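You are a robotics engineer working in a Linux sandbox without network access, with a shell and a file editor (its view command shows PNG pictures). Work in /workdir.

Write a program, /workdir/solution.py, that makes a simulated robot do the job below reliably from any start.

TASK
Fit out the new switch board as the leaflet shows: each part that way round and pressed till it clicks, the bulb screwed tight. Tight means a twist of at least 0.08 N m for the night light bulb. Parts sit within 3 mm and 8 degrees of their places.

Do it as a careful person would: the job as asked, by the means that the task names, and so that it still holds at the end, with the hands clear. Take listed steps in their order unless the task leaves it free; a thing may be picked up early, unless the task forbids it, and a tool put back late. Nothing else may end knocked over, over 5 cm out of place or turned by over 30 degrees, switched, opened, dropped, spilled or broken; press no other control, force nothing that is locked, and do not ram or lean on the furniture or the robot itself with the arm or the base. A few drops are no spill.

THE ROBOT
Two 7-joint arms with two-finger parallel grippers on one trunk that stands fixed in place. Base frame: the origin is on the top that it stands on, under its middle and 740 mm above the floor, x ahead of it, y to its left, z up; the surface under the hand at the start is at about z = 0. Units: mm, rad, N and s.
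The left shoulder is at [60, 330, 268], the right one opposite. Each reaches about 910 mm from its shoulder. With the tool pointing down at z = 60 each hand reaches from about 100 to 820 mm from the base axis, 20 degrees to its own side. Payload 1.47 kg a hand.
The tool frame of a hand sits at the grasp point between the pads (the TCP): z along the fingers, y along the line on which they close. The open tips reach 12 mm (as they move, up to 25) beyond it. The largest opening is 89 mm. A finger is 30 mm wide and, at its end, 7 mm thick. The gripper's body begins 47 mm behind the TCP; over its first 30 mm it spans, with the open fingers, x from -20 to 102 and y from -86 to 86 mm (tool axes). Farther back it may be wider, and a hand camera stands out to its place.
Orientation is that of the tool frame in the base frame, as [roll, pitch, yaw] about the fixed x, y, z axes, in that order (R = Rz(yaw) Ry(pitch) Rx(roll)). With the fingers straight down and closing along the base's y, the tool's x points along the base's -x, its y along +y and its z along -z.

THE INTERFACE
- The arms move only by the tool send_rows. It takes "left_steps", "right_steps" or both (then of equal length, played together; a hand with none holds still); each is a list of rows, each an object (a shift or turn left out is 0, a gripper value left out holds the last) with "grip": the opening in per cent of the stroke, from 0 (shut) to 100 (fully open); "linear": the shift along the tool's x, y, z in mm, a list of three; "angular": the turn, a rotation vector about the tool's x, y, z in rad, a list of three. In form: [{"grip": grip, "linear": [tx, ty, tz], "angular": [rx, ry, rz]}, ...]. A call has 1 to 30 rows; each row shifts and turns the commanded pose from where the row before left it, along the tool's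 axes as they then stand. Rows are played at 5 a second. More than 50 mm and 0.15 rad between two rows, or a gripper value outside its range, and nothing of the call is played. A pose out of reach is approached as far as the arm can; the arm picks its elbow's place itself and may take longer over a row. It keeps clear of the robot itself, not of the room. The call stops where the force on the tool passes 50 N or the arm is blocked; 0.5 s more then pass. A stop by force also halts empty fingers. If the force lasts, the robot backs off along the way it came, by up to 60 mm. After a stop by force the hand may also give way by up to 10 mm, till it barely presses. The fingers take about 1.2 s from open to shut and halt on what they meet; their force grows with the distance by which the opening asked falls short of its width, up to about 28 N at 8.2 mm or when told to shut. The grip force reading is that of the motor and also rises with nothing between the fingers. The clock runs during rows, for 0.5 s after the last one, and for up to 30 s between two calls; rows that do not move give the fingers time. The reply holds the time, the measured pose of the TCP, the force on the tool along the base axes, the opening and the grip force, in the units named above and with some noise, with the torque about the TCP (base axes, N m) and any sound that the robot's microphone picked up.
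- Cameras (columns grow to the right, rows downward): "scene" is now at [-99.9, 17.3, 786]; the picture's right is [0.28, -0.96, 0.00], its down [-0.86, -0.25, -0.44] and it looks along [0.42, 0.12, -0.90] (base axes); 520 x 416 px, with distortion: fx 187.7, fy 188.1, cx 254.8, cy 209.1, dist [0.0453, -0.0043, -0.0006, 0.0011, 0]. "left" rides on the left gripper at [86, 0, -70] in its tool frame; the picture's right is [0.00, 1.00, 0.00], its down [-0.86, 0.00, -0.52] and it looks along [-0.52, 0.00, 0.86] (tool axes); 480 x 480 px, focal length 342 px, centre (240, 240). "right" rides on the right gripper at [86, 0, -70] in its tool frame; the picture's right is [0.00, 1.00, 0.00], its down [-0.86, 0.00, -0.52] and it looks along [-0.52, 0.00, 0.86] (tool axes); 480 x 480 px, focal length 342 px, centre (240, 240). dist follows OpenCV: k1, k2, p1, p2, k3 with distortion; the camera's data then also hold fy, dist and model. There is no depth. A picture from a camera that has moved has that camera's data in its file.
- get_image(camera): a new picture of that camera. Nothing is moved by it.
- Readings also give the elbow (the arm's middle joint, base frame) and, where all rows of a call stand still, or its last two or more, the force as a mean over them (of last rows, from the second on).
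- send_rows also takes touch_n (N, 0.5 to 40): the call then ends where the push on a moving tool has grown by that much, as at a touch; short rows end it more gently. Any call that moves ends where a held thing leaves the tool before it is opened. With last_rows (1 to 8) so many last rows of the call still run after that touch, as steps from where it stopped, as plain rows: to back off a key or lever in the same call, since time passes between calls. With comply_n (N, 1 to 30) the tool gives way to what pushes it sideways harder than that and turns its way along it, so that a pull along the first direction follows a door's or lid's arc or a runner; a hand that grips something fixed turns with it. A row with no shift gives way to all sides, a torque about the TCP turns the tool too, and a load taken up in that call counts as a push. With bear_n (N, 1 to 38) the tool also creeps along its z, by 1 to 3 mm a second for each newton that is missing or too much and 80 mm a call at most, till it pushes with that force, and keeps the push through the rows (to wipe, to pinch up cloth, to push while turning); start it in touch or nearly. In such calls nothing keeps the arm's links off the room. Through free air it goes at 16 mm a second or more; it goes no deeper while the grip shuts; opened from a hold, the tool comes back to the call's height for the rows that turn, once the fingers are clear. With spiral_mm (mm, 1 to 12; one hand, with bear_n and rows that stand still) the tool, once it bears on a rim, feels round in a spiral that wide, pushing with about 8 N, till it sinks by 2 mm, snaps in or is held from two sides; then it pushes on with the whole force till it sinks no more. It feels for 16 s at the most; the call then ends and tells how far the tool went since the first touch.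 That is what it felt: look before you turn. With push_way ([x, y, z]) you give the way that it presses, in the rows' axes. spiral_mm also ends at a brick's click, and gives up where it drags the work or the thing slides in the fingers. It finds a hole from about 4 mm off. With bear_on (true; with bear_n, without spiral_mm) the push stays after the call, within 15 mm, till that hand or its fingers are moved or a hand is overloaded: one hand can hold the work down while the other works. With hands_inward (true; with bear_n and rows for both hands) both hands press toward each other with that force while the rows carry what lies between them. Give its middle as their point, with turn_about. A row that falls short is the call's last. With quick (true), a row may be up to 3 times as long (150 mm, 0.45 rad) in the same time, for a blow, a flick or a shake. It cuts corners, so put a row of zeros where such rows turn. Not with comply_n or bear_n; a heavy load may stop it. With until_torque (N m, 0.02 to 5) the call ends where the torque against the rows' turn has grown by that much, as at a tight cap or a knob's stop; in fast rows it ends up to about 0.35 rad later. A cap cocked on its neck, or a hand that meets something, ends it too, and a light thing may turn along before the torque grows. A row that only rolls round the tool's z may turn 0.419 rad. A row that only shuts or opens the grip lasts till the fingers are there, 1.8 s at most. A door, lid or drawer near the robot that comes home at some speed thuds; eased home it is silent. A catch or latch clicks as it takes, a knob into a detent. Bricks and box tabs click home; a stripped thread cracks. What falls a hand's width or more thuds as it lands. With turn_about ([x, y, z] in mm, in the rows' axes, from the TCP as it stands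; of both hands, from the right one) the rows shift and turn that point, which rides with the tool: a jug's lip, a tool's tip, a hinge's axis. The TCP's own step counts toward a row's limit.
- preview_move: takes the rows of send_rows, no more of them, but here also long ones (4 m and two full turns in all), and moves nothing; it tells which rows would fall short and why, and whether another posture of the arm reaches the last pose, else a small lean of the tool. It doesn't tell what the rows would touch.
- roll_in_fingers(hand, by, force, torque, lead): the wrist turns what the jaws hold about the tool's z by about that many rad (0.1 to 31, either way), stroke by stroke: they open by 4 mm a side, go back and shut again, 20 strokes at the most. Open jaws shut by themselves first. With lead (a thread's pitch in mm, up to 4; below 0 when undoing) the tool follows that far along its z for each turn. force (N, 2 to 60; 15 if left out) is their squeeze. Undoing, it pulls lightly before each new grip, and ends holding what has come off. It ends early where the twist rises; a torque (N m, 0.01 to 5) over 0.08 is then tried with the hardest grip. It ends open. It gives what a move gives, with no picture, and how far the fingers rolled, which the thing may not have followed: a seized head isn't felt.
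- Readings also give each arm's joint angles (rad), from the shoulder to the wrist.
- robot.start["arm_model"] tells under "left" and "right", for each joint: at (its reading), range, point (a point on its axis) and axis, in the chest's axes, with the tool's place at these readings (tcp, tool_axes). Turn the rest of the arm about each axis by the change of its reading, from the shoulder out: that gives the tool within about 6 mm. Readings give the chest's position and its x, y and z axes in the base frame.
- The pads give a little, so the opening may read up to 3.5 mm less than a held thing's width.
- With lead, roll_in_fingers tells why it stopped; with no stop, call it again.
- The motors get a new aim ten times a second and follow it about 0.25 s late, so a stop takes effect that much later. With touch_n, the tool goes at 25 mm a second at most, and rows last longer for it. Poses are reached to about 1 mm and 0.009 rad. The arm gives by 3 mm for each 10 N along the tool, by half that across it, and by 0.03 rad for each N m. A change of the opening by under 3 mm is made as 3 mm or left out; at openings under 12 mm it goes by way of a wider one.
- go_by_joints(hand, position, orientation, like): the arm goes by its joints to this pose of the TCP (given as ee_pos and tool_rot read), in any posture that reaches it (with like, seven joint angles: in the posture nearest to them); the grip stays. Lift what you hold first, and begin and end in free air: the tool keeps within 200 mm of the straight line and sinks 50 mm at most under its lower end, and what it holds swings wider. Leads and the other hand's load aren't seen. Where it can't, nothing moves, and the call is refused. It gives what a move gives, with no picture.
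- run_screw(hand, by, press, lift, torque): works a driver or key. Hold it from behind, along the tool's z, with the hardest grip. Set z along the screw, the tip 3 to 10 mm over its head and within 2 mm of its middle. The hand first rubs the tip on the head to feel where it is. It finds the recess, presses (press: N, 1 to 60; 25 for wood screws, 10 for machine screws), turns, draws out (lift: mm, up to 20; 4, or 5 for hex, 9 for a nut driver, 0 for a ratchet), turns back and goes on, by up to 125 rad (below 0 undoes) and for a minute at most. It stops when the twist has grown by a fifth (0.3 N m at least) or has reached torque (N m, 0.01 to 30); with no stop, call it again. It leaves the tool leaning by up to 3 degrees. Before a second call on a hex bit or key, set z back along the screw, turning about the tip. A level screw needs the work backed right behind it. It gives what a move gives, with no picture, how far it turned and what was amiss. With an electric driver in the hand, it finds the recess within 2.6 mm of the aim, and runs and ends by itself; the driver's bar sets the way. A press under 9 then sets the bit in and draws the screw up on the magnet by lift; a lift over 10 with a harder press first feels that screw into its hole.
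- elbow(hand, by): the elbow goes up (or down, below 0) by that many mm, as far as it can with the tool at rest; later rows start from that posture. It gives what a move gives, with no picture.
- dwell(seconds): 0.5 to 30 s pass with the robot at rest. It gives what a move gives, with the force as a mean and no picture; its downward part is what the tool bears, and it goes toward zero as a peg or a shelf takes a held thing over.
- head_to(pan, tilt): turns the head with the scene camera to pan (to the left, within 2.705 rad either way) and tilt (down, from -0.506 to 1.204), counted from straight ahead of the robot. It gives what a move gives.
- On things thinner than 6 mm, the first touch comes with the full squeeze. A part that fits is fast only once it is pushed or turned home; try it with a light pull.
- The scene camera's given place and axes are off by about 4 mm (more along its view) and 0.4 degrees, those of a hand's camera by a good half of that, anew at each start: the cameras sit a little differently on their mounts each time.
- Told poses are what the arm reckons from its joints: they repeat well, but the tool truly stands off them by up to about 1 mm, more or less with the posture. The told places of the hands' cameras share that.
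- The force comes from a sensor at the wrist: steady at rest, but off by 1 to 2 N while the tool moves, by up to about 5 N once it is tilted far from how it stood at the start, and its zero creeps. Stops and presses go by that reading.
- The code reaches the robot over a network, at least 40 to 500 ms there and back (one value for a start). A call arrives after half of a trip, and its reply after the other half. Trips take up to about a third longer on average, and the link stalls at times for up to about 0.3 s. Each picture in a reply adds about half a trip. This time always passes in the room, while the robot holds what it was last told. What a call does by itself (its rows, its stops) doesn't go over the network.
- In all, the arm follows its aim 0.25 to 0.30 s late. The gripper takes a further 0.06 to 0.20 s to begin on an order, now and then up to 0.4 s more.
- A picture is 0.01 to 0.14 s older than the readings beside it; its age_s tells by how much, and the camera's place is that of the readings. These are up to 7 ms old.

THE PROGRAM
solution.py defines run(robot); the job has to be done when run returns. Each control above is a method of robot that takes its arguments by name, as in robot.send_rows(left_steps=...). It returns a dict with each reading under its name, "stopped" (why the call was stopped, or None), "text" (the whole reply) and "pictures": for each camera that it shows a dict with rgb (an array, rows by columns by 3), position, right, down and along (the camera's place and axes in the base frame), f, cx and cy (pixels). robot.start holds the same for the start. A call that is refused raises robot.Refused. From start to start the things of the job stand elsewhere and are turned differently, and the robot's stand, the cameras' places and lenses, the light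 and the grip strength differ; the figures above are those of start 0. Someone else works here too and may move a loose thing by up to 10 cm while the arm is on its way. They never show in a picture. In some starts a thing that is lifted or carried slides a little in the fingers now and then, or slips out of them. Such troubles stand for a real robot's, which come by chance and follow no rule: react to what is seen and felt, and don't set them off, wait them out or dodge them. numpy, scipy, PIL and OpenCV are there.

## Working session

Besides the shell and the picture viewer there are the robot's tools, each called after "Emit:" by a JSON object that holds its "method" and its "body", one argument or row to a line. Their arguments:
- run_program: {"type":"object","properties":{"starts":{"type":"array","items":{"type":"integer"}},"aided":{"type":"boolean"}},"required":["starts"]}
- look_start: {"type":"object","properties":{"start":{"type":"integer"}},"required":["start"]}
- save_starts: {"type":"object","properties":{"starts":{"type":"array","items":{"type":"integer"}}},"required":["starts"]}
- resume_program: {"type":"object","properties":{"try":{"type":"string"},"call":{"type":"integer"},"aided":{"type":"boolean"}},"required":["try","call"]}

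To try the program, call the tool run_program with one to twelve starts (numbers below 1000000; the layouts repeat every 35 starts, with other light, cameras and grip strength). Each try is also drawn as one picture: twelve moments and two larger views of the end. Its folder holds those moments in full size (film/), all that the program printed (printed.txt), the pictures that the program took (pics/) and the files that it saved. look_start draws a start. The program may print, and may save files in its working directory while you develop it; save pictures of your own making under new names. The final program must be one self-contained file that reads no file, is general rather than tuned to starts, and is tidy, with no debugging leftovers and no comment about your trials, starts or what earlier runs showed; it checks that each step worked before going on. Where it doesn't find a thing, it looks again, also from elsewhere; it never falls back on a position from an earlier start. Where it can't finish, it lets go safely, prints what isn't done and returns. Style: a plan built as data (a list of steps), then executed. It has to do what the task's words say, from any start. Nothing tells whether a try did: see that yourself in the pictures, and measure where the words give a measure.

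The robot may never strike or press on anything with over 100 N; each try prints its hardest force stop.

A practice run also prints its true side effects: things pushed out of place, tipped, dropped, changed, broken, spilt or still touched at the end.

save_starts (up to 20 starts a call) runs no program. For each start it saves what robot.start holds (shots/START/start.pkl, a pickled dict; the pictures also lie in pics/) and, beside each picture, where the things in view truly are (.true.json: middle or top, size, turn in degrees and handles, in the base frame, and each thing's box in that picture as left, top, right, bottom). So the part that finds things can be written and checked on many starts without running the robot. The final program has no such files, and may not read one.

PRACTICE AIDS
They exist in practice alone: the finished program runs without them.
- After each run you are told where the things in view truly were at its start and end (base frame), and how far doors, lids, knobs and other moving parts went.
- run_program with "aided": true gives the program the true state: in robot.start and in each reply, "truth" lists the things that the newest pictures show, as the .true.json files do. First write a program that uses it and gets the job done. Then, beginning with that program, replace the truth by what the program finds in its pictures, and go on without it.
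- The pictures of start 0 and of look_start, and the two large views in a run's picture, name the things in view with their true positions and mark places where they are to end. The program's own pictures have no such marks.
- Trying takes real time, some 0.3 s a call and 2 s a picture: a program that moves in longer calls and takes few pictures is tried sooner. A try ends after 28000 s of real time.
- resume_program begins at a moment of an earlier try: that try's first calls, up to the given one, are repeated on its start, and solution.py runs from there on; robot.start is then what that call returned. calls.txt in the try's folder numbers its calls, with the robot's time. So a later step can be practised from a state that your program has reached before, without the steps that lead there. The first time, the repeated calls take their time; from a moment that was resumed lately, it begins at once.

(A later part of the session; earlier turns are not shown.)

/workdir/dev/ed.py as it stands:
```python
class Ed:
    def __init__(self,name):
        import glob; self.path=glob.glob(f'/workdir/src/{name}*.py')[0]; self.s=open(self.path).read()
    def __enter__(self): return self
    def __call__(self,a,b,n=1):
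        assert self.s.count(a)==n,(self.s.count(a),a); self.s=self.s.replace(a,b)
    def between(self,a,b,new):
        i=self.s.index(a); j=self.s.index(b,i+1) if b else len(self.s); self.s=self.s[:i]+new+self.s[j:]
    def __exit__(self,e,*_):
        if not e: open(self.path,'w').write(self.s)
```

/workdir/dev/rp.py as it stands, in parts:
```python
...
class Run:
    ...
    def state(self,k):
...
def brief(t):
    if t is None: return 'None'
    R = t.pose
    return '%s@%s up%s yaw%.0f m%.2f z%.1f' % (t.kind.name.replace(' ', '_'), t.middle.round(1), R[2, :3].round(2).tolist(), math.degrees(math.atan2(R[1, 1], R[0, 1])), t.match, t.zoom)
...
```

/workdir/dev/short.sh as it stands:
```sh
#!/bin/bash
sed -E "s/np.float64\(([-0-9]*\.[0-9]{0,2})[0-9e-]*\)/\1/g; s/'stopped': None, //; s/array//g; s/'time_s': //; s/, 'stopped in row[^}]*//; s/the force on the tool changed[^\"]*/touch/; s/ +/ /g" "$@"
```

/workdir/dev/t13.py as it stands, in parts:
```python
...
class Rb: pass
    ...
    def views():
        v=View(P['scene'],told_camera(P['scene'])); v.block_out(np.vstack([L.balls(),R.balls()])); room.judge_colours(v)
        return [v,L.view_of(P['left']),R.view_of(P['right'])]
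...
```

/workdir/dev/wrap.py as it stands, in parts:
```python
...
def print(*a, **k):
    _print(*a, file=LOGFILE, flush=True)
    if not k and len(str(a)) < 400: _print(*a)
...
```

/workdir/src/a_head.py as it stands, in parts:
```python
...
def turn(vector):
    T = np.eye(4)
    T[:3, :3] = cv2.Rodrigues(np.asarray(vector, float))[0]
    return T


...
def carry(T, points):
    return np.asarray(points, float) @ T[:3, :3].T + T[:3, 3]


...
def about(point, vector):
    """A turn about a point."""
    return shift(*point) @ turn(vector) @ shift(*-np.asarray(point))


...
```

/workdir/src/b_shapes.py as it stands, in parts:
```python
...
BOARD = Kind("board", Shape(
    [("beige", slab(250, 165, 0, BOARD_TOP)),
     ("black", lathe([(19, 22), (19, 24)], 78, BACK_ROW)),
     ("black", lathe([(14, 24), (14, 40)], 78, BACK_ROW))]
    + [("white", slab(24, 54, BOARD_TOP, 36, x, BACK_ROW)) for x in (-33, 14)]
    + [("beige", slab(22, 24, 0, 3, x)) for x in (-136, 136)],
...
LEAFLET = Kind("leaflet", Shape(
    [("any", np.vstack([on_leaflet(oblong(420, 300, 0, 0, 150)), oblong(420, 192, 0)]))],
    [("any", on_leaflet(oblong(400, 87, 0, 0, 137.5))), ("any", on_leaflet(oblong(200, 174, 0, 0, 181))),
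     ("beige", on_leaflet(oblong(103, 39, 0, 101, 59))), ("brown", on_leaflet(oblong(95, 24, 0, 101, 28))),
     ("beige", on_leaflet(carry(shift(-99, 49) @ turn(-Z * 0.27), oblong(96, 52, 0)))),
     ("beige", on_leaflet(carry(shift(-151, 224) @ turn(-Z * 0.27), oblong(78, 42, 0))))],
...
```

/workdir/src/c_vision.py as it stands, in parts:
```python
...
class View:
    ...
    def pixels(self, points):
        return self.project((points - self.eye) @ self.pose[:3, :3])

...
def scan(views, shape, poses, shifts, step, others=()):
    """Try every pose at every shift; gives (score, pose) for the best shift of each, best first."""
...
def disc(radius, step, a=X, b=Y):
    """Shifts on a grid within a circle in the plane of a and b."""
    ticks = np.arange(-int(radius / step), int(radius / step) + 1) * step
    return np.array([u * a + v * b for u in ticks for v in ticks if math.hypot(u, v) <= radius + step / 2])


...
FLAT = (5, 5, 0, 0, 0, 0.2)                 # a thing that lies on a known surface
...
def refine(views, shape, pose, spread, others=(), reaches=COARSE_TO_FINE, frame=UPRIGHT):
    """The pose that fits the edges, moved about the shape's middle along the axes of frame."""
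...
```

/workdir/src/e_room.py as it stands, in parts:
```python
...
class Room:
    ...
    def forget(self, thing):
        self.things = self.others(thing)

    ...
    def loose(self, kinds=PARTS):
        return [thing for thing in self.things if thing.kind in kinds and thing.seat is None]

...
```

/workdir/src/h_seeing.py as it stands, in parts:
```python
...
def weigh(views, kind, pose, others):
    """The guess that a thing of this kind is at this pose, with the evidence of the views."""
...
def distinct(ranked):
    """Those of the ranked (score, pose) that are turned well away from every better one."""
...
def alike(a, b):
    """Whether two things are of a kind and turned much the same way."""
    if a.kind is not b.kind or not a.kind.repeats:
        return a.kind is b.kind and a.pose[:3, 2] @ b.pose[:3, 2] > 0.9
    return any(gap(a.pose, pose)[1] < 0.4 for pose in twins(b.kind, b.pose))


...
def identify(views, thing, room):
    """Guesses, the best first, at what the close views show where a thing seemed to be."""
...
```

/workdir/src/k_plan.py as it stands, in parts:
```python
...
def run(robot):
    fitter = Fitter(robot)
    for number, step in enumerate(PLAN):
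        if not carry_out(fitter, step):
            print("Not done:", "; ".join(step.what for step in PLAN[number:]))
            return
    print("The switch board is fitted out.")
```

```bash
cd /workdir/dev && python3 sm.py 16 | cut -c1-420
```

```text
# 016_start10
   and the leaflet 21s p7  
  find the parts 35s p5  >sweep
   circuit breaker 44s p5  [r 8.5 53/38] snap@24
  eft fuse carrier 120s p10 R1 >set_aside [l 12.5 0/0] !!the fingers did not close squarely on the fuse carrier!! >set_aside [l 8.1 0/0] [l 10.1 38/52] snap@24
  ght fuse carrier 176s p17  >set_aside [l 10.8 0/0] !!the fingers did not close squarely on the fuse carrier!! >set_aside [l 11.2 0/0] !!the fingers did not close squarely on the fuse carrier!! >set_aside [l 12.0 15/15] touch [r 8.0 38/52] >press (m0.81 z6.6) touch snap@15 h0.44
  ft switch module 49s p5 R8 [r 12.3 52/38] snap@30
  ht switch module 43s p5  [r 10.0 38/52] snap@30
  he socket module 36s p5  [r 3.3 0/0] snap@24
  fan speed module 36s p5  [r 2.6 0/0] snap@24
  t the face frame 44s p6  [r 3.8 0/0] snap@24
  e fan speed knob 49s p7  [r 2.7 0/0] >press (m0.87 z1.5) touch snap@32 h-0.21
  night light bulb 268s p35  >set_aside >set_aside >set_aside >set_aside >set_aside !!there is no room to grip the night light bulb!! >set_aside >set_aside >set_aside >set_aside >set_aside !!there is no room to grip the night light bulb!! >set_aside >set_aside >set_aside >set_aside >set_aside !!there is no room to grip the night light bulb!! >set_aside >set_aside >set_aside >set_aside >set_aside !!there is no room to
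  check the board 8s p1  (m0.78 z1.5) (m0.85 z1.2) (m0.88 z0.3) (m0.80 z-0.8) (m0.72 z3.5) (m0.94 z0.7) (m0.60 z2.0) (m0.80 z0.4) (m0.85 z-1.2) !!The switch board is fitted out.!!
# 016_start100
   and the leaflet 17s p7  
  find the parts 31s p5  >sweep
   circuit breaker 103s p10 R1 >set_aside [r 10.1 30/60] [r 8.8 53/38] snap@30
  eft fuse carrier 54s p7  [r 6.2 38/52] >press (m0.86 z8.0) touch snap@15 h0.51
  ght fuse carrier 91s p10  >set_aside [r 3.5 15/15] [r 6.0 37/52] SLID1.8/1 >press (m0.86 z4.9) touch snap@24 h0.47
  ft switch module 48s p5 R1 [r 11.2 60/30] snap@24
  ht switch module 83s p8 R6 >set_aside [r 6.2 8/8] [r 13.5 60/30] snap@30
  he socket module 45s p5 R1 [r 3.2 0/0] snap@24
  fan speed module 45s p5 R1 [r 3.6 0/0] snap@24
  t the face frame 43s p5 R1 [r 3.6 0/0] snap@24
  e fan speed knob 56s p7  [r 2.5 0/0] >press (m0.90 z-0.3) touch snap@32 h-0.50
  night light bulb 413s p28  >set_aside >set_aside >set_aside >set_aside >set_aside !!there is no room to grip the night light bulb!! >set_aside >set_aside >set_aside >set_aside >set_aside !!there is no room to grip the night light bulb!! >set_aside >set_aside [r 9.8 2/2] [r 4.3 32/60] SLID5.5/1 (m0.90 z-0.7) STOP#456(the twist at the wrist rose to the torque asked fo)
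  check the board 6s p1  (m0.79 z-0.8) (m0.86 z-0.6) (m0.86 z3.0) (m0.80 z1.0) (m0.87 z-1.9) (m0.94 z0.2) (m0.77 z1.4) (m0.84 z0.2) (m0.91 z0.4) (m0.91 z0.8) !!The switch board is fitted out.!!
# 016_start28
   and the leaflet 19s p7  
  find the parts 24s p3  >sweep
   circuit breaker 46s p5 R1 [l 6.4 60/30] snap@30
  eft fuse carrier 41s p5 R1 [l 17.8 38/52] snap@24
  ght fuse carrier 46s p6  >sweep [l 15.7 64/60] snap@24
  ft switch module 56s p5 R3 [l 10.4 38/52] SPIRAL STOP#120(stopped in row 6 (left hand): it sank and bears ag) snap@30
  ht switch module 50s p5 R7 [l 9.5 38/53] snap@24
  he socket module 39s p5  [l 5.4 15/15] snap@24
  fan speed module 39s p5  [l 3.9 15/15] snap@24
  t the face frame 419s p24  [l 4.0 0/0] SPIRAL STOP#234(stopped in row 6 (left hand): it sank and bears ag) SLID0.9/3 touch !!the face frame met something over its seat!! [l 3.8 0/0] SPIRAL SLID0.5/1 touch !!the face frame met something over its seat!! [l 3.9 0/0] !!Traceback (most recent call last):!! !!TimeoutError!! !!TimeoutError()!!
# 016_start33
   and the leaflet 19s p7  
  find the parts 17s p3  >sweep
   circuit breaker 91s p12  >set_aside !!there is no room to grip the circuit breaker!! >set_aside [r 5.3 30/62] [r 7.3 38/52] snap@30
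  eft fuse carrier 74s p8  >set_aside [r 3.1 15/15] touch [r 6.7 45/45] snap@24
  ght fuse carrier 142s p18 R2 [r 9.3 30/60] SPIRAL STOP#134(stopped in row 6 (right hand): it sank and bears a) SPIRAL STOP#143(stopped in row 6 (right hand): it sank and bears a) !!the fuse carrier does not go into its seat!! touch [r 6.5 45/45] !!the fingers met something on their way to the fuse carrier!! [r 6.5 45/45] snap@24
  ft switch module 51s p5 R2 [r 10.9 38/52] snap@24
  ht switch module 58s p5 R4 [r 13.5 60/30] snap@24
  he socket module 42s p5 R1 [r 7.1 30/30] SLID3.4/1 snap@24
  fan speed module 41s p5 R4 [r 4.0 0/0] snap@24
  t the face frame 37s p5  [r 3.9 0/0] snap@24
  e fan speed knob 50s p7  [r 2.5 0/0] >press (m0.85 z-0.5) touch snap@32 h-0.45
  night light bulb 140s p7  [r 5.2 32/60] SLID1.9/0 (m0.89 z-0.6) STOP#398(the twist at the wrist rose to the torque asked fo)
  check the board 5s p1  (m0.82 z-1.0) (m0.82 z1.5) (m0.80 z0.4) (m0.82 z2.2) (m0.81 z0.5) (m0.94 z-0.1) (m0.74 z0.4) (m0.84 z0.0) (m0.91 z1.7) (m0.92 z2.0) !!The switch board is fitted out.!!
# 016_start58
   and the leaflet 21s p7  
  find the parts 25s p3  >sweep
   circuit breaker 70s p8 R2 >set_aside [l 1.9 0/0] touch [l 7.9 38/52] snap@24
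  eft fuse carrier 50s p6 R1 [l 3.5 0/0] snap@24
  ght fuse carrier 46s p6  [l 6.4 45/45] snap@24
  ft switch module 46s p5 R1 [l 12.8 52/38] snap@30
  ht switch module 55s p5 R7 [l 12.2 60/30] snap@30
  he socket module 79s p8  [l 7.2 15/15] !!the fingers did not close squarely on the socket module!! [l 5.2 30/30] snap@30
  fan speed module 51s p5  [l 4.9 0/0] snap@24
  t the face frame 57s p5 R2 [l 7.8 0/0] snap@30
  e fan speed knob 59s p7  [r 5.8 15/15] >press (m0.86 z-0.1) touch snap@32 h-0.86
  night light bulb 154s p10  >set_aside [l 4.4 2/2] [l 5.0 32/60] (m0.88 z0.1) STOP#360(the twist at the wrist rose to the torque asked fo)
  check the board 3s p1  (m0.78 z1.3) (m0.87 z1.7) (m0.88 z1.3) (m0.84 z1.1) (m0.80 z2.8) (m0.92 z2.1) (m0.78 z2.2) (m0.83 z0.2) (m0.88 z-0.9) (m0.92 z-1.4) !!The switch board is fitted out.!!
# 016_start9
   and the leaflet 23s p7  
  find the parts 48s p4  >sweep
   circuit breaker 88s p7 R1 [l 11.6 38/52] >press (m0.85 z0.6) touch snap@32 h0.44
  eft fuse carrier 59s p5 R3 [l 13.5 52/38] snap@24
  ght fuse carrier 93s p5 R36 [l 13.2 30/60] snap@24
  ft switch module 124s p8 R7 >set_aside [l 7.4 52/38] [l 10.1 38/52] snap@30
  ht switch module 59s p5 R1 [l 6.1 30/30] snap@24
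  he socket module 86s p7  [l 7.3 15/15] >press (m0.86 z4.4) touch snap@32 h0.24
  fan speed module 63s p5 R4 [l 4.0 0/0] snap@24
  t the face frame 55s p5  [l 4.8 0/0] SPIRAL STOP#320(stopped in row 6 (left hand): it sank and bears ag) snap@24
  e fan speed knob 75s p7 R2 [l 3.6 0/0] >press (m0.89 z-0.2) touch snap@32 h-0.67
  night light bulb 144s p7  [l 4.6 32/60] (m0.92 z-0.3) STOP#399(the twist at the wrist rose to the torque asked fo)
  check the board 5s p1  (m0.80 z0.9) (m0.89 z0.1) (m0.90 z-0.1) (m0.85 z-0.9) (m0.86 z0.7) (m0.92 z0.1) (m0.75 z1.1) (m0.83 z1.1) (m0.88 z2.1) (m0.94 z0.5) !!The switch board is fitted out.!!
```

```bash
cd /workdir && cat > dev/lg.sh <<'E'
#!/bin/bash
# lg.sh run.start step-regex [from] [count]
d=/workdir/runs/$(printf %03d ${1%.*})_start${1#*.}
awk -v pat="$2" '/^=====/{p=($0~pat)} p' $d/log.txt | grep -v "REFUSED\|go_b\|>look_at\|>inspect\|cpu[0-9]*$" | /workdir/dev/short.sh | sed -E "s/Rating\(score=([0-9.-]*), edges=/(e/; s/, colours=/ c/; s/, shown=/ s/; s/'bear_n': //; s/, 'comply_n': 3//; s/send //" | cut -c1-${W:-170} | tail -n +${3:-1} | head -${4:-50}
E
chmod +x dev/lg.sh; sed -i 's/\\|cpu\[0-9\]\*\$//' dev/lg.sh; dev/lg.sh 16.28 frame 1 62
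```

```text
===== fit the face frame
 #206 t363 l 1 {'grip': 100} [ 138.1 -106.9 181.9] F [ 0.4 0.2 -0.4] w 88.8 
 #207 pic47 left cpu0
 identify 598 face_frame@[ 126.6 -123.7 7.5] up[0.0, 0.0, 1.0] yaw20 m0.50 z1.3 587 face_frame@[ 117.2 -105.9 7.5] up[0.0, 0.0, 1.0] yaw-162 m0.48 z1.3
 #209 pic48 left cpu0
 identify 1277 face_frame@[ 117. -105.9 7.5] up[0.0, 0.0, 1.0] yaw-162 m0.55 z1.3 1003 face_frame@[ 126.3 -123.4 7.5] up[0.0, 0.0, 1.0] yaw20 m0.50 z1.3
 #213 pic49 left cpu0
 identify 2078 face_frame@[ 117.1 -105.9 7.5] up[0.0, 0.0, 1.0] yaw-162 m0.56 z1.3 1879 face_frame@[ 123.1 -125.1 7. ] up[-0.0, 0.01, -1.0] yaw18 m0.63 z1.3
 <inspect face_frame@[ 117.1 -105.9 7.5] up[0.0, 0.0, 1.0] yaw-162 m0.56 z1.3 
 <plan_move Move left cost4.0 w56 open70/70 lean0/0 
 >pick face_frame@[ 117.1 -105.9 7.5] up[0.0, 0.0, 1.0] yaw-162 m0.56 z1.3
 #215 pic50 left cpu0
 refit face frame e0.58 c0.26 s0.82
 <confirm face_frame@[ 116.9 -106.1 7.1] up[0.0, 0.0, 1.0] yaw-162 m0.56 z1.3
 #216 t429 l 1 {'grip': 79} [ 117.1 -106. 90.8] F [ 0.9 -0.3 0. ] w 70.0 
 #217 t430 l 1 [ 116.5 -106.1 80.2] F [ 0.6 -0.4 0. ] w 70.0 
 #218 t433 l 2 {'touch_n': 6.0} [ 116.9 -106.1 27.6] F [ 0.4 -0.3 -0.2] w 70.0 
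 #219 t435 l 1 {'grip': 0} [ 116.9 -105.6 28.1] F [ 0.3 -0.4 -0.1] w 55.9 
 #220 pic51 left cpu0
 took [-0.6 -0.1 0.1] [ 0. -0.1 0.1]deg (e0.51 c0.70 s0.71)
 #221 t436 l 1 {'touch_n': 15} [ 117. -105.7 43. ] F [ 0.7 -0.6 -0.6] w 55.9 
 #222 t437 l 2 [ 116.2 -105.9 90.4] F [ 1.1 -0.2 -0.5] w 55.9 
 #225 pic52 left cpu0
 agree 0.65 0.66 [-0.1 -0. -0. ] [-0. 0.1 0. ]deg 1711
 <see_hold [0. 0. 0.] [0. 0. 0.]deg
 refit board e0.67 c0.21 s0.12
 <see_seat [-0.2 -0.1 -0.1] [0. 0. 0.2]deg
 #226 t453 l 2 {'touch_n': 6.0} [342.9 222.5 77.9] F [0.2 0. 4.7] w 55.9 
 #227 pic53 left cpu0
 agree 0.62 0.63 [ 0.1 -0. 0. ] [-0. -0.3 -0. ]deg 1711
 <see_hold [0. 0. 0.] [0. 0. 0.]deg
 refit board e0.59 c0.21 s0.12
 <see_seat [-1.1 -0.8 0.9] [0. 0. 0.1]deg
 #228 t455 l 1 {'touch_n': 6.0} [343.1 222.6 73.8] F [-0.7 -1.2 5.6] w 55.9 
 #229 t456 l 1 {'touch_n': 6.0} [343.2 222.7 73.8] F [-0.9 -1. 5.9] w 55.9 
 #230 t457 l 1 {'touch_n': 6.0} [343.2 222.7 73.8] F [-0.9 -0.9 5.8] w 55.9 
 #231 t458 l 1 {'touch_n': 6.0} [343.3 222.8 73.8] F [-0.6 -0.7 5.7] w 55.9 
 #232 t460 l 6 {8} [343.4 222.9 73.8] F [-1.4 -1.2 6.6] w 55.9 
 #233 t461 l 6 {8} [343.4 223.1 73.7] F [ 0.9 -0.9 5.3] w 55.9 
 entered [ 0.2 1. 22.6] [ 0.3 -0.5 -0.1]deg
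 #234 t470 l 6 {12, 'spiral_mm': 3} [337.9 220.8 67.5] F [ 1. -0.3 -0.5] w 55.9 STOP stopped in row 6 (left hand): it sank and bears again, or is held from 
 {'stopped': 'stopped in row 6 (left hand): it sank and bears again, or is held from two sides; the commanded pose is now the measured one', 'the left tool went since the
 entered [ 3.8 -1.4 16.5] [ 0. 3.3 -1.4]deg
 entered [ 3.8 -1.4 16.5] [ 0. 3.3 -1.4]deg
 entered [ 3.8 -1.4 16.5] [ 0. 3.3 -1.4]deg
 #235 pic54 left cpu0
 agree 0.38 0.65 [ 0.5 -0.1 0.8] [-0. -3.4 0. ]deg 1711
 <see_hold [ 0.5 -0.1 0.8] [-0. -3.4 0. ]deg
 entered [ 4.4 -1.5 17.2] [-0. -0.1 -1.4]deg
 #236 t472 l 1 [337.8 221.1 97.6] F [ 0.5 -0.5 -1. ] w 55.9 
 #237 pic55 left cpu0
 agree 0.61 0.62 [-0. 0. -0.] [ 0. 0. -0.]deg 1711
 <see_hold [0. 0. 0.] [0. 0. 0.]deg
 refit board e0.70 c0.28 s0.15
 <see_seat [ 1.5 1.3 -0.8] [ 0. 0. -0.3]deg
 #238 t475 l 1 {'touch_n': 6.0} [341.5 220.9 77.5] F [ 0.6 -0.2 0.1] w 55.9 STOP stopped in row 1 (left hand): touch
fit the face frame: the face frame met something over its seat
 >back_off
 #239 t477 l 3 [341.2 220.8 140.3] F [ 0.4 -0.5 -0.8] w 55.9 
 >put_down
 #242 t488 l 3 {'touch_n': 4} [ 116.8 -104.2 27.5] F [0.2 0.3 0.9] w 55.9 
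 #243 t489 l 1 {'grip': 79} [ 116.6 -103.3 26.6] F [ 0.4 -0.2 -0.1] w 70.3 
```

```bash
cd /workdir/dev && python3 - <<'E'
from ed import Ed
with Ed('h_') as e:
    e('''def best_first(guesses):
''','''def home_in(views, shape, pose, step, others=()):
    """From the best pose of a scan in steps of so many mm, the pose that fits best."""
    middle = carry(pose, shape.middle)
    near = [about(middle, Z * k * step / shape.radius) @ pose for k in np.linspace(-1.2, 1.2, 7)]
    return refine(views, shape, scan(views, shape, near, disc(1.3 * step, step / 4), step / 4, others)[0][1], FLAT, others)


def best_first(guesses):
''')
    e('''            near = [pose @ way_round @ turn(Z * yaw) for yaw in (-0.06, 0, 0.06)]
            fitted = refine(views, BOARD.shape, scan(views, BOARD.shape, near, disc(12, 3), 3)[0][1], FLAT)
            guesses.append(weigh(views, BOARD, fitted, ()))
''','''            guesses.append(weigh(views, BOARD, home_in(views, BOARD.shape, pose @ way_round, 12), ()))
''')
    e('''    guesses = []
    for _, pose in scan(views, LEAFLET.shape, poses, shifts, 12, room.things)[:4]:
        near = [pose @ turn(Z * yaw) for yaw in (-0.035, 0, 0.035)]
        pose = scan(views, LEAFLET.shape, near, disc(18, 3), 3, room.things)[0][1]
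        guesses.append(weigh(views, LEAFLET, refine(views, LEAFLET.shape, pose, FLAT, room.things), room.things))
    return best_first(guesses)[0].thing
''','''    guesses = [weigh(views, LEAFLET, home_in(views, LEAFLET.shape, pose, 12, room.things), room.things)
               for _, pose in scan(views, LEAFLET.shape, poses, shifts, 12, room.things)[:4]]
    return best_first(guesses)[0].thing
''')
    e('''            rough += [(score, kind, pose) for score, pose in distinct(scan(views, shape, poses, shifts, step, others))[:4]]
''','''            found = distinct(scan(views, shape, poses, shifts, step, others))
            rough += [(score, kind, pose, step) for score, pose in found[:4]]
''')
    e('''    for _, kind, pose in sorted(rough, key=lambda entry: -entry[0])[:12]:
        pose = refine(views, kind.shape, pose, FLAT, others)
''','''    for _, kind, pose, step in sorted(rough, key=lambda entry: -entry[0])[:12]:
        pose = home_in(views, kind.shape, pose, step, others)
''')
E
cat > t27.py <<'E'
from rp import *
# identify at run:pics (views in order) for kind
for a in sys.argv[1:]:
    n,ks,name=a.split(':'); r=Run(n); views=[]
    for k in map(int,ks.split(',')):
        f,v=r.state(k); views.append(v); t0=time.time()
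        th=min([t for t in f.room.loose() if name in t.kind.name],key=lambda t:math.dist(v.pixels(t.middle),(240,200))); f.room.forget(th)
        g=identify(views,th,f.room); tr=min(f.truth,key=lambda t:math.dist(t['centre'],g[0].thing.middle))
        print(n,k,*['%.0f %s'%(x.score,brief(x.thing)) for x in [g[0]]+[y for y in g if not alike(y.thing,g[0].thing)][:1]],tr['centre'],tr['yaw'],tr['tilt'],'%.1fs'%(time.time()-t0))
E
python3 t27.py 16.28:47,48,49:frame | ./short.sh; grep -h "identify.*face_frame" ../runs/01[46]*/log.txt | ./short.sh | cut -c1-150 | head -14; python3 rp.py 16.28:47,48 -o
```

```text
16.28 47 1308 face_frame@[ 123.2 -124.8 7.5] up[0.0, 0.0, 1.0] yaw18 m0.76 z1.3 602 face_frame@[ 117. -105.9 7.5] up[0.0, 0.0, 1.0] yaw-162 m0.49 z1.3 [123.0, -125.0, 8.0] -72.0 0 1.0s
16.28 48 2355 face_frame@[ 123.1 -124.5 7.5] up[0.0, 0.0, 1.0] yaw18 m0.78 z1.3 1243 face_frame@[ 117.4 -107. 7.5] up[0.0, 0.0, 1.0] yaw-162 m0.54 z1.3 [123.0, -125.0, 8.0] -72.0 0 2.3s
16.28 49 3729 face_frame@[ 123.2 -124.6 7.5] up[0.0, 0.0, 1.0] yaw18 m0.80 z1.3 2078 face_frame@[ 117.1 -105.9 7.5] up[0.0, 0.0, 1.0] yaw-162 m0.56 z1.3 [123.0, -125.0, 8.0] -72.0 0 3.7s
 identify 1322 face_frame@[ 59.3 -121.4 7.5] up[0.0, 0.0, 1.0] yaw-52 m0.85 z1.3 497 face_frame@[ 59.8 -121.1 7.5] up[0.0, 0.0, 1.0] yaw128 m0.48 z1.3
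 identify 1344 face_frame@[ 246.3 -146.8 7.5] up[0.0, 0.0, 1.0] yaw-106 m0.84 z1.3 578 face_frame@[ 246.8 -147. 7.5] up[0.0, 0.0, 1.0] yaw74 m0.49 z1.
 identify 1422 face_frame@[164.3 -43.9 7.5] up[0.0, 0.0, 1.0] yaw-15 m0.85 z1.3 144 face_frame@[ 139.3 -125.2 7.5] up[0.0, 0.0, 1.0] yaw163 m0.37 z0.9
 identify 1392 face_frame@[155.6 -73.1 7.5] up[0.0, 0.0, 1.0] yaw-45 m0.82 z1.2 553 face_frame@[156.3 -72.5 7.5] up[0.0, 0.0, 1.0] yaw135 m0.47 z1.2
 identify 264 face_frame@[ 654.1 -470. 7.5] up[0.0, 0.0, 1.0] yaw62 m0.36 z1.3 147 face_frame@[ 660.1 -470.7 7.5] up[0.0, 0.0, 1.0] yaw-120 m0.31 z1.3
 identify 2258 face_frame@[ 655.5 -468.2 7.5] up[0.0, 0.0, 1.0] yaw60 m0.69 z1.3 976 face_frame@[ 660.2 -470.8 7.5] up[0.0, 0.0, 1.0] yaw-120 m0.44 z1
 identify 1185 face_frame@[ 620.4 -452.6 7.5] up[0.0, 0.0, 1.0] yaw-12 m0.79 z1.2 466 face_frame@[ 620.4 -452.9 7.5] up[0.0, 0.0, 1.0] yaw168 m0.46 z1
 identify 598 face_frame@[ 126.6 -123.7 7.5] up[0.0, 0.0, 1.0] yaw20 m0.50 z1.3 587 face_frame@[ 117.2 -105.9 7.5] up[0.0, 0.0, 1.0] yaw-162 m0.48 z1.
 identify 1277 face_frame@[ 117. -105.9 7.5] up[0.0, 0.0, 1.0] yaw-162 m0.55 z1.3 1003 face_frame@[ 126.3 -123.4 7.5] up[0.0, 0.0, 1.0] yaw20 m0.50 z1
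 identify 2078 face_frame@[ 117.1 -105.9 7.5] up[0.0, 0.0, 1.0] yaw-162 m0.56 z1.3 1879 face_frame@[ 123.1 -125.1 7. ] up[-0.0, 0.01, -1.0] yaw18 m0.6
 identify 523 face_frame@[ 117.5 -106.1 6.5] up[0.0, 0.0, 1.0] yaw-162 m0.45 z1.3 489 face_frame@[ 127.3 -123.3 7.5] up[0.0, 0.0, 1.0] yaw20 m0.45 z1.
 identify 1109 face_frame@[ 117.8 -106.9 6.5] up[0.0, 0.0, 1.0] yaw-162 m0.51 z1.3 942 face_frame@[ 123.6 -124.9 6.6] up[0.0, -0.0, -1.0] yaw18 m0.59 
 identify 1980 face_frame@[ 118. -107.1 6.5] up[0.0, 0.0, 1.0] yaw-162 m0.55 z1.3 1971 face_frame@[ 123.6 -124.6 6.4] up[-0.0, 0.0, -1.0] yaw18 m0.66 
 identify 2215 face_frame@[ 117.9 -107.3 6.5] up[0.0, 0.0, 1.0] yaw-162 m0.50 z1.3 2046 face_frame@[ 125.5 -123.7 6.5] up[0.01, 0.0, 1.0] yaw20 m0.53 
```

View /workdir/v/a.png

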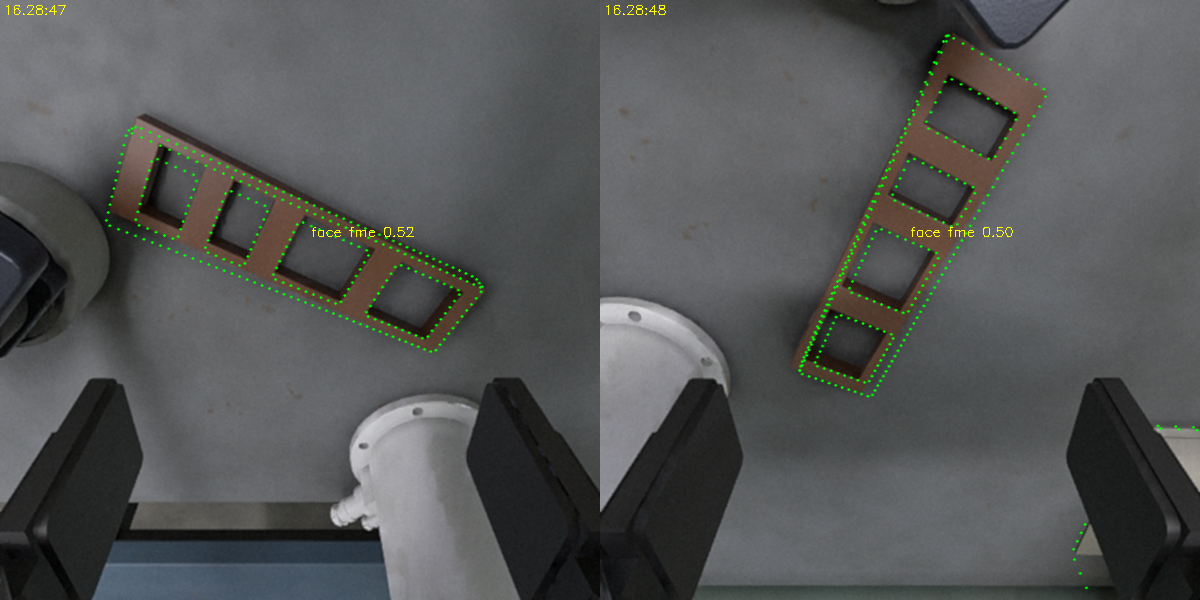

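```bash
cd /workdir && dev/lg.sh 16.10 "left fuse" 1 36; dev/lg.sh 16.58 socket 1 22
```

```text
===== fit the left fuse carrier
 #48 t104 r 1 {'grip': 100} [ 57.6 105.6 175.6] F [ 0. 0.1 -0.1] w 88.8 
 #49 pic18 right cpu0
 identify 297 fuse_carrier@[43.2 90.4 10. ] up[1.0, 0.0, 0.0] yaw-101 m0.74 z1.3 155 fuse_carrier@[44.2 91.3 16.1] up[0.83, 0.0, -0.56] yaw-105 m0.54 z1.4
 <inspect fuse_carrier@[43.2 90.4 10. ] up[1.0, 0.0, 0.0] yaw-101 m0.74 z1.3 
 >set_aside fuse_carrier@[43.2 90.4 10. ] up[1.0, 0.0, 0.0] yaw-101 m0.74 z1.3
 <plan_move Move left cost12.5 w34 open48/48 lean0/0 
 >pick fuse_carrier@[43.2 90.4 10. ] up[1.0, 0.0, 0.0] yaw-101 m0.74 z1.3
 #55 pic19 left cpu0
 refit fuse carrier e0.82 c0.87 s1.00
 <confirm fuse_carrier@[43.9 90. 10.4] up[1.0, 0.0, 0.0] yaw-100 m0.74 z1.3
 #56 t126 l 1 {'grip': 54} [ 44.6 98.6 101.1] F [-0.1 0.2 0.6] w 47.9 
 #57 t126 l 1 [45. 97.8 92.2] F [0. 0.2 0.5] w 47.9 
 #58 t129 l 2 {'touch_n': 6.0} [45.6 98. 40. ] F [0.1 0.1 0.5] w 47.9 
 #59 t131 l 1 {'grip': 0} [45.4 97.9 40. ] F [0. 0. 1.] w 22.1 
 #60 t132 l 1 {'grip': 54} [45.4 97.9 40. ] F [-0.1 0.2 0.6] w 47.9 
fit the left fuse carrier: the fingers did not close squarely on the fuse carrier
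 >back_off
 #61 t133 l 3 [ 44.8 98. 102. ] F [0. 0.5 0.5] w 47.9 
 #66 t147 l 1 {'grip': 100} [ 97.5 -68. 174.8] F [0. 0.2 0.7] w 88.8 
 #67 pic20 left cpu0
 identify 329 fuse_carrier@[ 83.1 -85.1 10. ] up[1.0, 0.0, 0.0] yaw-0 m0.77 z1.3 157 fuse_carrier@[ 83.9 -79.1 17. ] up[-0.0, 0.0, -1.0] yaw-180 m0.59 z1.4
 <inspect fuse_carrier@[ 83.1 -85.1 10. ] up[1.0, 0.0, 0.0] yaw-0 m0.77 z1.3 
 >set_aside fuse_carrier@[ 83.1 -85.1 10. ] up[1.0, 0.0, 0.0] yaw-0 m0.77 z1.3
 <plan_move Move left cost8.1 w48 open62/62 lean0/0 
 >pick fuse_carrier@[ 83.1 -85.1 10. ] up[1.0, 0.0, 0.0] yaw-0 m0.77 z1.3
 #71 pic21 left cpu0
 refit fuse carrier e0.84 c0.82 s1.00
 <confirm fuse_carrier@[ 82.3 -84.9 10.4] up[1.0, 0.0, 0.0] yaw-0 m0.77 z1.3
 #72 t158 l 1 {'grip': 70} [ 82.9 -78.7 100.1] F [0. 0. 0.8] w 61.9 
 #73 t159 l 1 [ 81.6 -78.7 90.4] F [0.1 0.4 0.7] w 61.9 
 #74 t162 l 2 {'touch_n': 6.0} [ 82. -78.6 38. ] F [0.1 0.3 1. ] w 61.9 
 #75 t163 l 1 {'grip': 0} [ 82. -78.6 38.2] F [0.1 0.4 1.5] w 47.9 
 #76 pic22 left cpu0
 took [-0.8 -0.3 0.4] [ 0.1 -0. -0. ]deg (e0.79 c0.14 s1.0)
 #77 t165 l 1 {'touch_n': 15} [ 82.1 -79.2 52.9] F [0. 0.3 0.2] w 47.9 
===== fit the socket module
 #177 t317 l 1 {'grip': 100} [180.1 235.5 106.5] F [ 0.6 -0.2 0.1] w 88.8 
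 #178 pic41 left cpu0
 identify 453 socket_module@[144.6 234.7 15. ] up[0.0, 0.0, 1.0] yaw176 m0.91 z1.8 323 socket_module@[144.4 234.6 15. ] up[-0.0, 0.0, -1.0] yaw176 m0.78 z1.8
 <inspect socket_module@[144.6 234.7 15. ] up[0.0, 0.0, 1.0] yaw176 m0.91 z1.8 
 <plan_move Move left cost7.2 w46 open60/54 lean15/15 
 >pick socket_module@[144.6 234.7 15. ] up[0.0, 0.0, 1.0] yaw176 m0.91 z1.8
 #181 pic42 left cpu0
 refit socket module e0.87 c0.77 s1.00
 <confirm socket_module@[144.9 234.9 14. ] up[0.0, 0.0, 1.0] yaw176 m0.91 z1.8
 #182 t330 l 1 {'grip': 68} [148.1 235.2 104.7] F [ 0.5 -0.2 0.1] w 60.0 
 #183 t331 l 1 [148.2 235.2 94.7] F [ 0.3 -0.1 0.3] w 60.0 
 #184 t334 l 2 {'touch_n': 6.0} [148. 235.3 42.1] F [0.4 0. 0.4] w 60.0 
 #185 t336 l 1 {'grip': 0} [148.3 235.1 42.1] F [0.4 0. 0.3] w 0.0 
 #186 t337 l 1 {'grip': 68} [148.3 235.1 42.1] F [0.5 0. 0.3] w 60.5 
fit the socket module: the fingers did not close squarely on the socket module
 >back_off
 #187 t339 l 3 [148.5 234.6 104.2] F [ 0.4 -0.1 0. ] w 60.5 
 #190 t348 l 1 {'grip': 100} [180. 234.8 105.7] F [ 0.6 -0.3 0.3] w 88.8 
 #191 pic43 left cpu0
 refit socket module e0.07 c-0.86 s1.00
 <notice 
```

```bash
cd /workdir && dev/lg.sh 16.10 "bulb" 1 8; dev/lg.sh 16.100 bulb 1 8;  dev/lg.sh 16.100 bulb 1 500 | grep -A12 -m1 "<plan_move"; dev/lg.sh 16.33 breaker 1 34
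```

```text
===== screw in the night light bulb
 #383 t661 r 1 {'grip': 100} [ 234.9 -130.5 110.3] F [-0.2 0.3 0.5] w 88.8 
 #384 pic78 right cpu0
 identify 169 night_light_bulb@[ 241.3 -125.2 12. ] up[1.0, 0.0, -0.03] yaw-64 m0.85 z1.9 117 night_light_bulb@[ 250.7 -121.1 12. ] up[1.0, 0.0, -0.03] yaw113 m0.73 z1.9
 <inspect night_light_bulb@[ 241.3 -125.2 12. ] up[1.0, 0.0, -0.03] yaw-64 m0.85 z1.9 
 >set_aside night_light_bulb@[ 241.3 -125.2 12. ] up[1.0, 0.0, -0.03] yaw-64 m0.85 z1.9
 <set_aside False 
 #386 pic79 right cpu0
===== screw in the night light bulb
 #359 t623 r 1 {'grip': 100} [ 33.6 71.1 110.3] F [-0.3 0.4 -0.1] w 88.8 
 #360 pic75 right cpu0
 identify 188 night_light_bulb@[34. 78.9 12. ] up[1.0, 0.0, -0.03] yaw24 m0.90 z1.8 114 night_light_bulb@[29.6 88.5 12. ] up[1.0, 0.0, -0.03] yaw-154 m0.70 z1.8
 <inspect night_light_bulb@[34. 78.9 12. ] up[1.0, 0.0, -0.03] yaw24 m0.90 z1.8 
 >set_aside night_light_bulb@[34. 78.9 12. ] up[1.0, 0.0, -0.03] yaw24 m0.90 z1.8
 <set_aside False 
 #362 pic76 right cpu0
 <plan_move Move right cost9.8 w24 open38/38 lean2/2 
 >pick night_light_bulb@[34.1 79.2 12. ] up[1.0, 0.0, -0.03] yaw24 m0.85 z1.8
 #411 pic94 right cpu0
 refit night light bulb e0.84 c0.98 s1.00
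 <confirm night_light_bulb@[33.9 78.9 11.8] up[1.0, 0.0, -0.03] yaw24 m0.85 z1.8
 #412 t880 r 1 {'grip': 43} [28. 92.5 95.3] F [-0.8 0.1 -0.5] w 37.9 
 #413 t881 r 1 [28. 92.5 84.6] F [-1.1 0. -0.4] w 37.9 
 #414 t884 r 2 {'touch_n': 6.0} [28.1 92.2 32.8] F [-0.9 0.2 -0.4] w 37.9 
 #415 t885 r 1 {'grip': 0} [28.2 92.1 32.9] F [-0.8 0.1 -0.2] w 23.9 
 #416 pic95 right cpu0
 took [-0. 0.2 0.1] [ 0.1 -0. -0.1]deg (e0.78 c0.98 s1.0)
 #417 t887 r 1 {'touch_n': 15} [27.8 92.1 47.6] F [-0.9 0.3 -0.7] w 23.9 
 #418 t888 r 2 [28. 92.3 95. ] F [-1. 0.3 -0.4] w 23.9 
===== fit the circuit breaker
 #19 pic11 right cpu0
 identify 540 circuit_breaker@[209.1 -73.6 17. ] up[1.0, 0.0, 0.0] yaw30 m0.86 z1.8 421 circuit_breaker@[213.5 -81.3 17. ] up[1.0, 0.0, 0.0] yaw-150 m0.81 z1.8
 <inspect circuit_breaker@[209.1 -73.6 17. ] up[1.0, 0.0, 0.0] yaw30 m0.86 z1.8 
 #21 pic12 right cpu0
 identify 79 night_light_bulb@[ 327.8 -118.9 28. ] up[0.0, 0.0, 1.0] yaw84 m0.70 z1.6
 <inspect night_light_bulb@[ 327.8 -118.9 28. ] up[0.0, 0.0, 1.0] yaw84 m0.70 z1.6 
 >set_aside night_light_bulb@[ 327.8 -118.9 28. ] up[0.0, 0.0, 1.0] yaw84 m0.70 z1.6
 <set_aside False 
fit the circuit breaker: there is no room to grip the circuit breaker
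 >back_off
 #23 pic13 right cpu0
 identify 536 circuit_breaker@[209.1 -73.7 17. ] up[1.0, 0.0, 0.0] yaw30 m0.85 z1.8 415 circuit_breaker@[213.6 -81.4 17. ] up[1.0, 0.0, 0.0] yaw-150 m0.80 z1.8
 <inspect circuit_breaker@[209.1 -73.7 17. ] up[1.0, 0.0, 0.0] yaw30 m0.85 z1.8 
 #25 pic14 right cpu0
 identify 74 night_light_bulb@[ 328. -119. 28.] up[0.0, 0.0, 1.0] yaw83 m0.68 z1.6
 #27 pic15 right cpu0
 identify 233 night_light_bulb@[ 323.3 -117.8 38. ] up[0.0, 0.0, 1.0] yaw90 m0.87 z1.7
 <inspect night_light_bulb@[ 323.3 -117.8 38. ] up[0.0, 0.0, 1.0] yaw90 m0.87 z1.7 
 >set_aside night_light_bulb@[ 323.3 -117.8 38. ] up[0.0, 0.0, 1.0] yaw90 m0.87 z1.7
 <plan_move Move right cost5.3 w24 open38/38 lean30/62 
 >pick night_light_bulb@[ 323.3 -117.8 38. ] up[0.0, 0.0, 1.0] yaw90 m0.87 z1.7
 #29 pic16 right cpu0
 refit night light bulb e0.88 c0.89 s0.83
 <confirm night_light_bulb@[ 323.3 -118. 37.9] up[-0.0, -0.0, 1.0] yaw91 m0.87 z1.7
 #30 t67 r 1 {'grip': 43} [ 340.6 -118. 120.1] F [ 0.1 -1. 0.4] w 38.3 
 #31 t68 r 1 [ 340.3 -118. 110. ] F [ 0.2 -0.9 0.4] w 38.3 
 #32 t71 r 2 {'touch_n': 6.0} [ 340.9 -117.9 58.3] F [ 0.2 -1. 0.3] w 38.3 
 #33 t72 r 1 {'grip': 0} [ 340.7 -117.9 57.9] F [ 0.1 -1. 0.3] w 23.5 
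 #34 pic17 right cpu0
 took [-0. 0. 0.2] [ 0.1 0. -0. ]deg (e0.85 c0.89 s0.84)
 #35 t74 r 1 {'touch_n': 15} [ 340.9 -118. 73.4] F [ 0.1 -0.9 0.3] w 23.5 
 #36 t75 r 2 [ 340.5 -118.3 120.4] F [-0.1 -0.9 0.2] w 23.5 
 >put_down
```

```bash
cd /workdir/dev && python3 rp.py 16.10:78,18,19 16.100:75,94 16.33:12 -o
```

```text
(no output)
```

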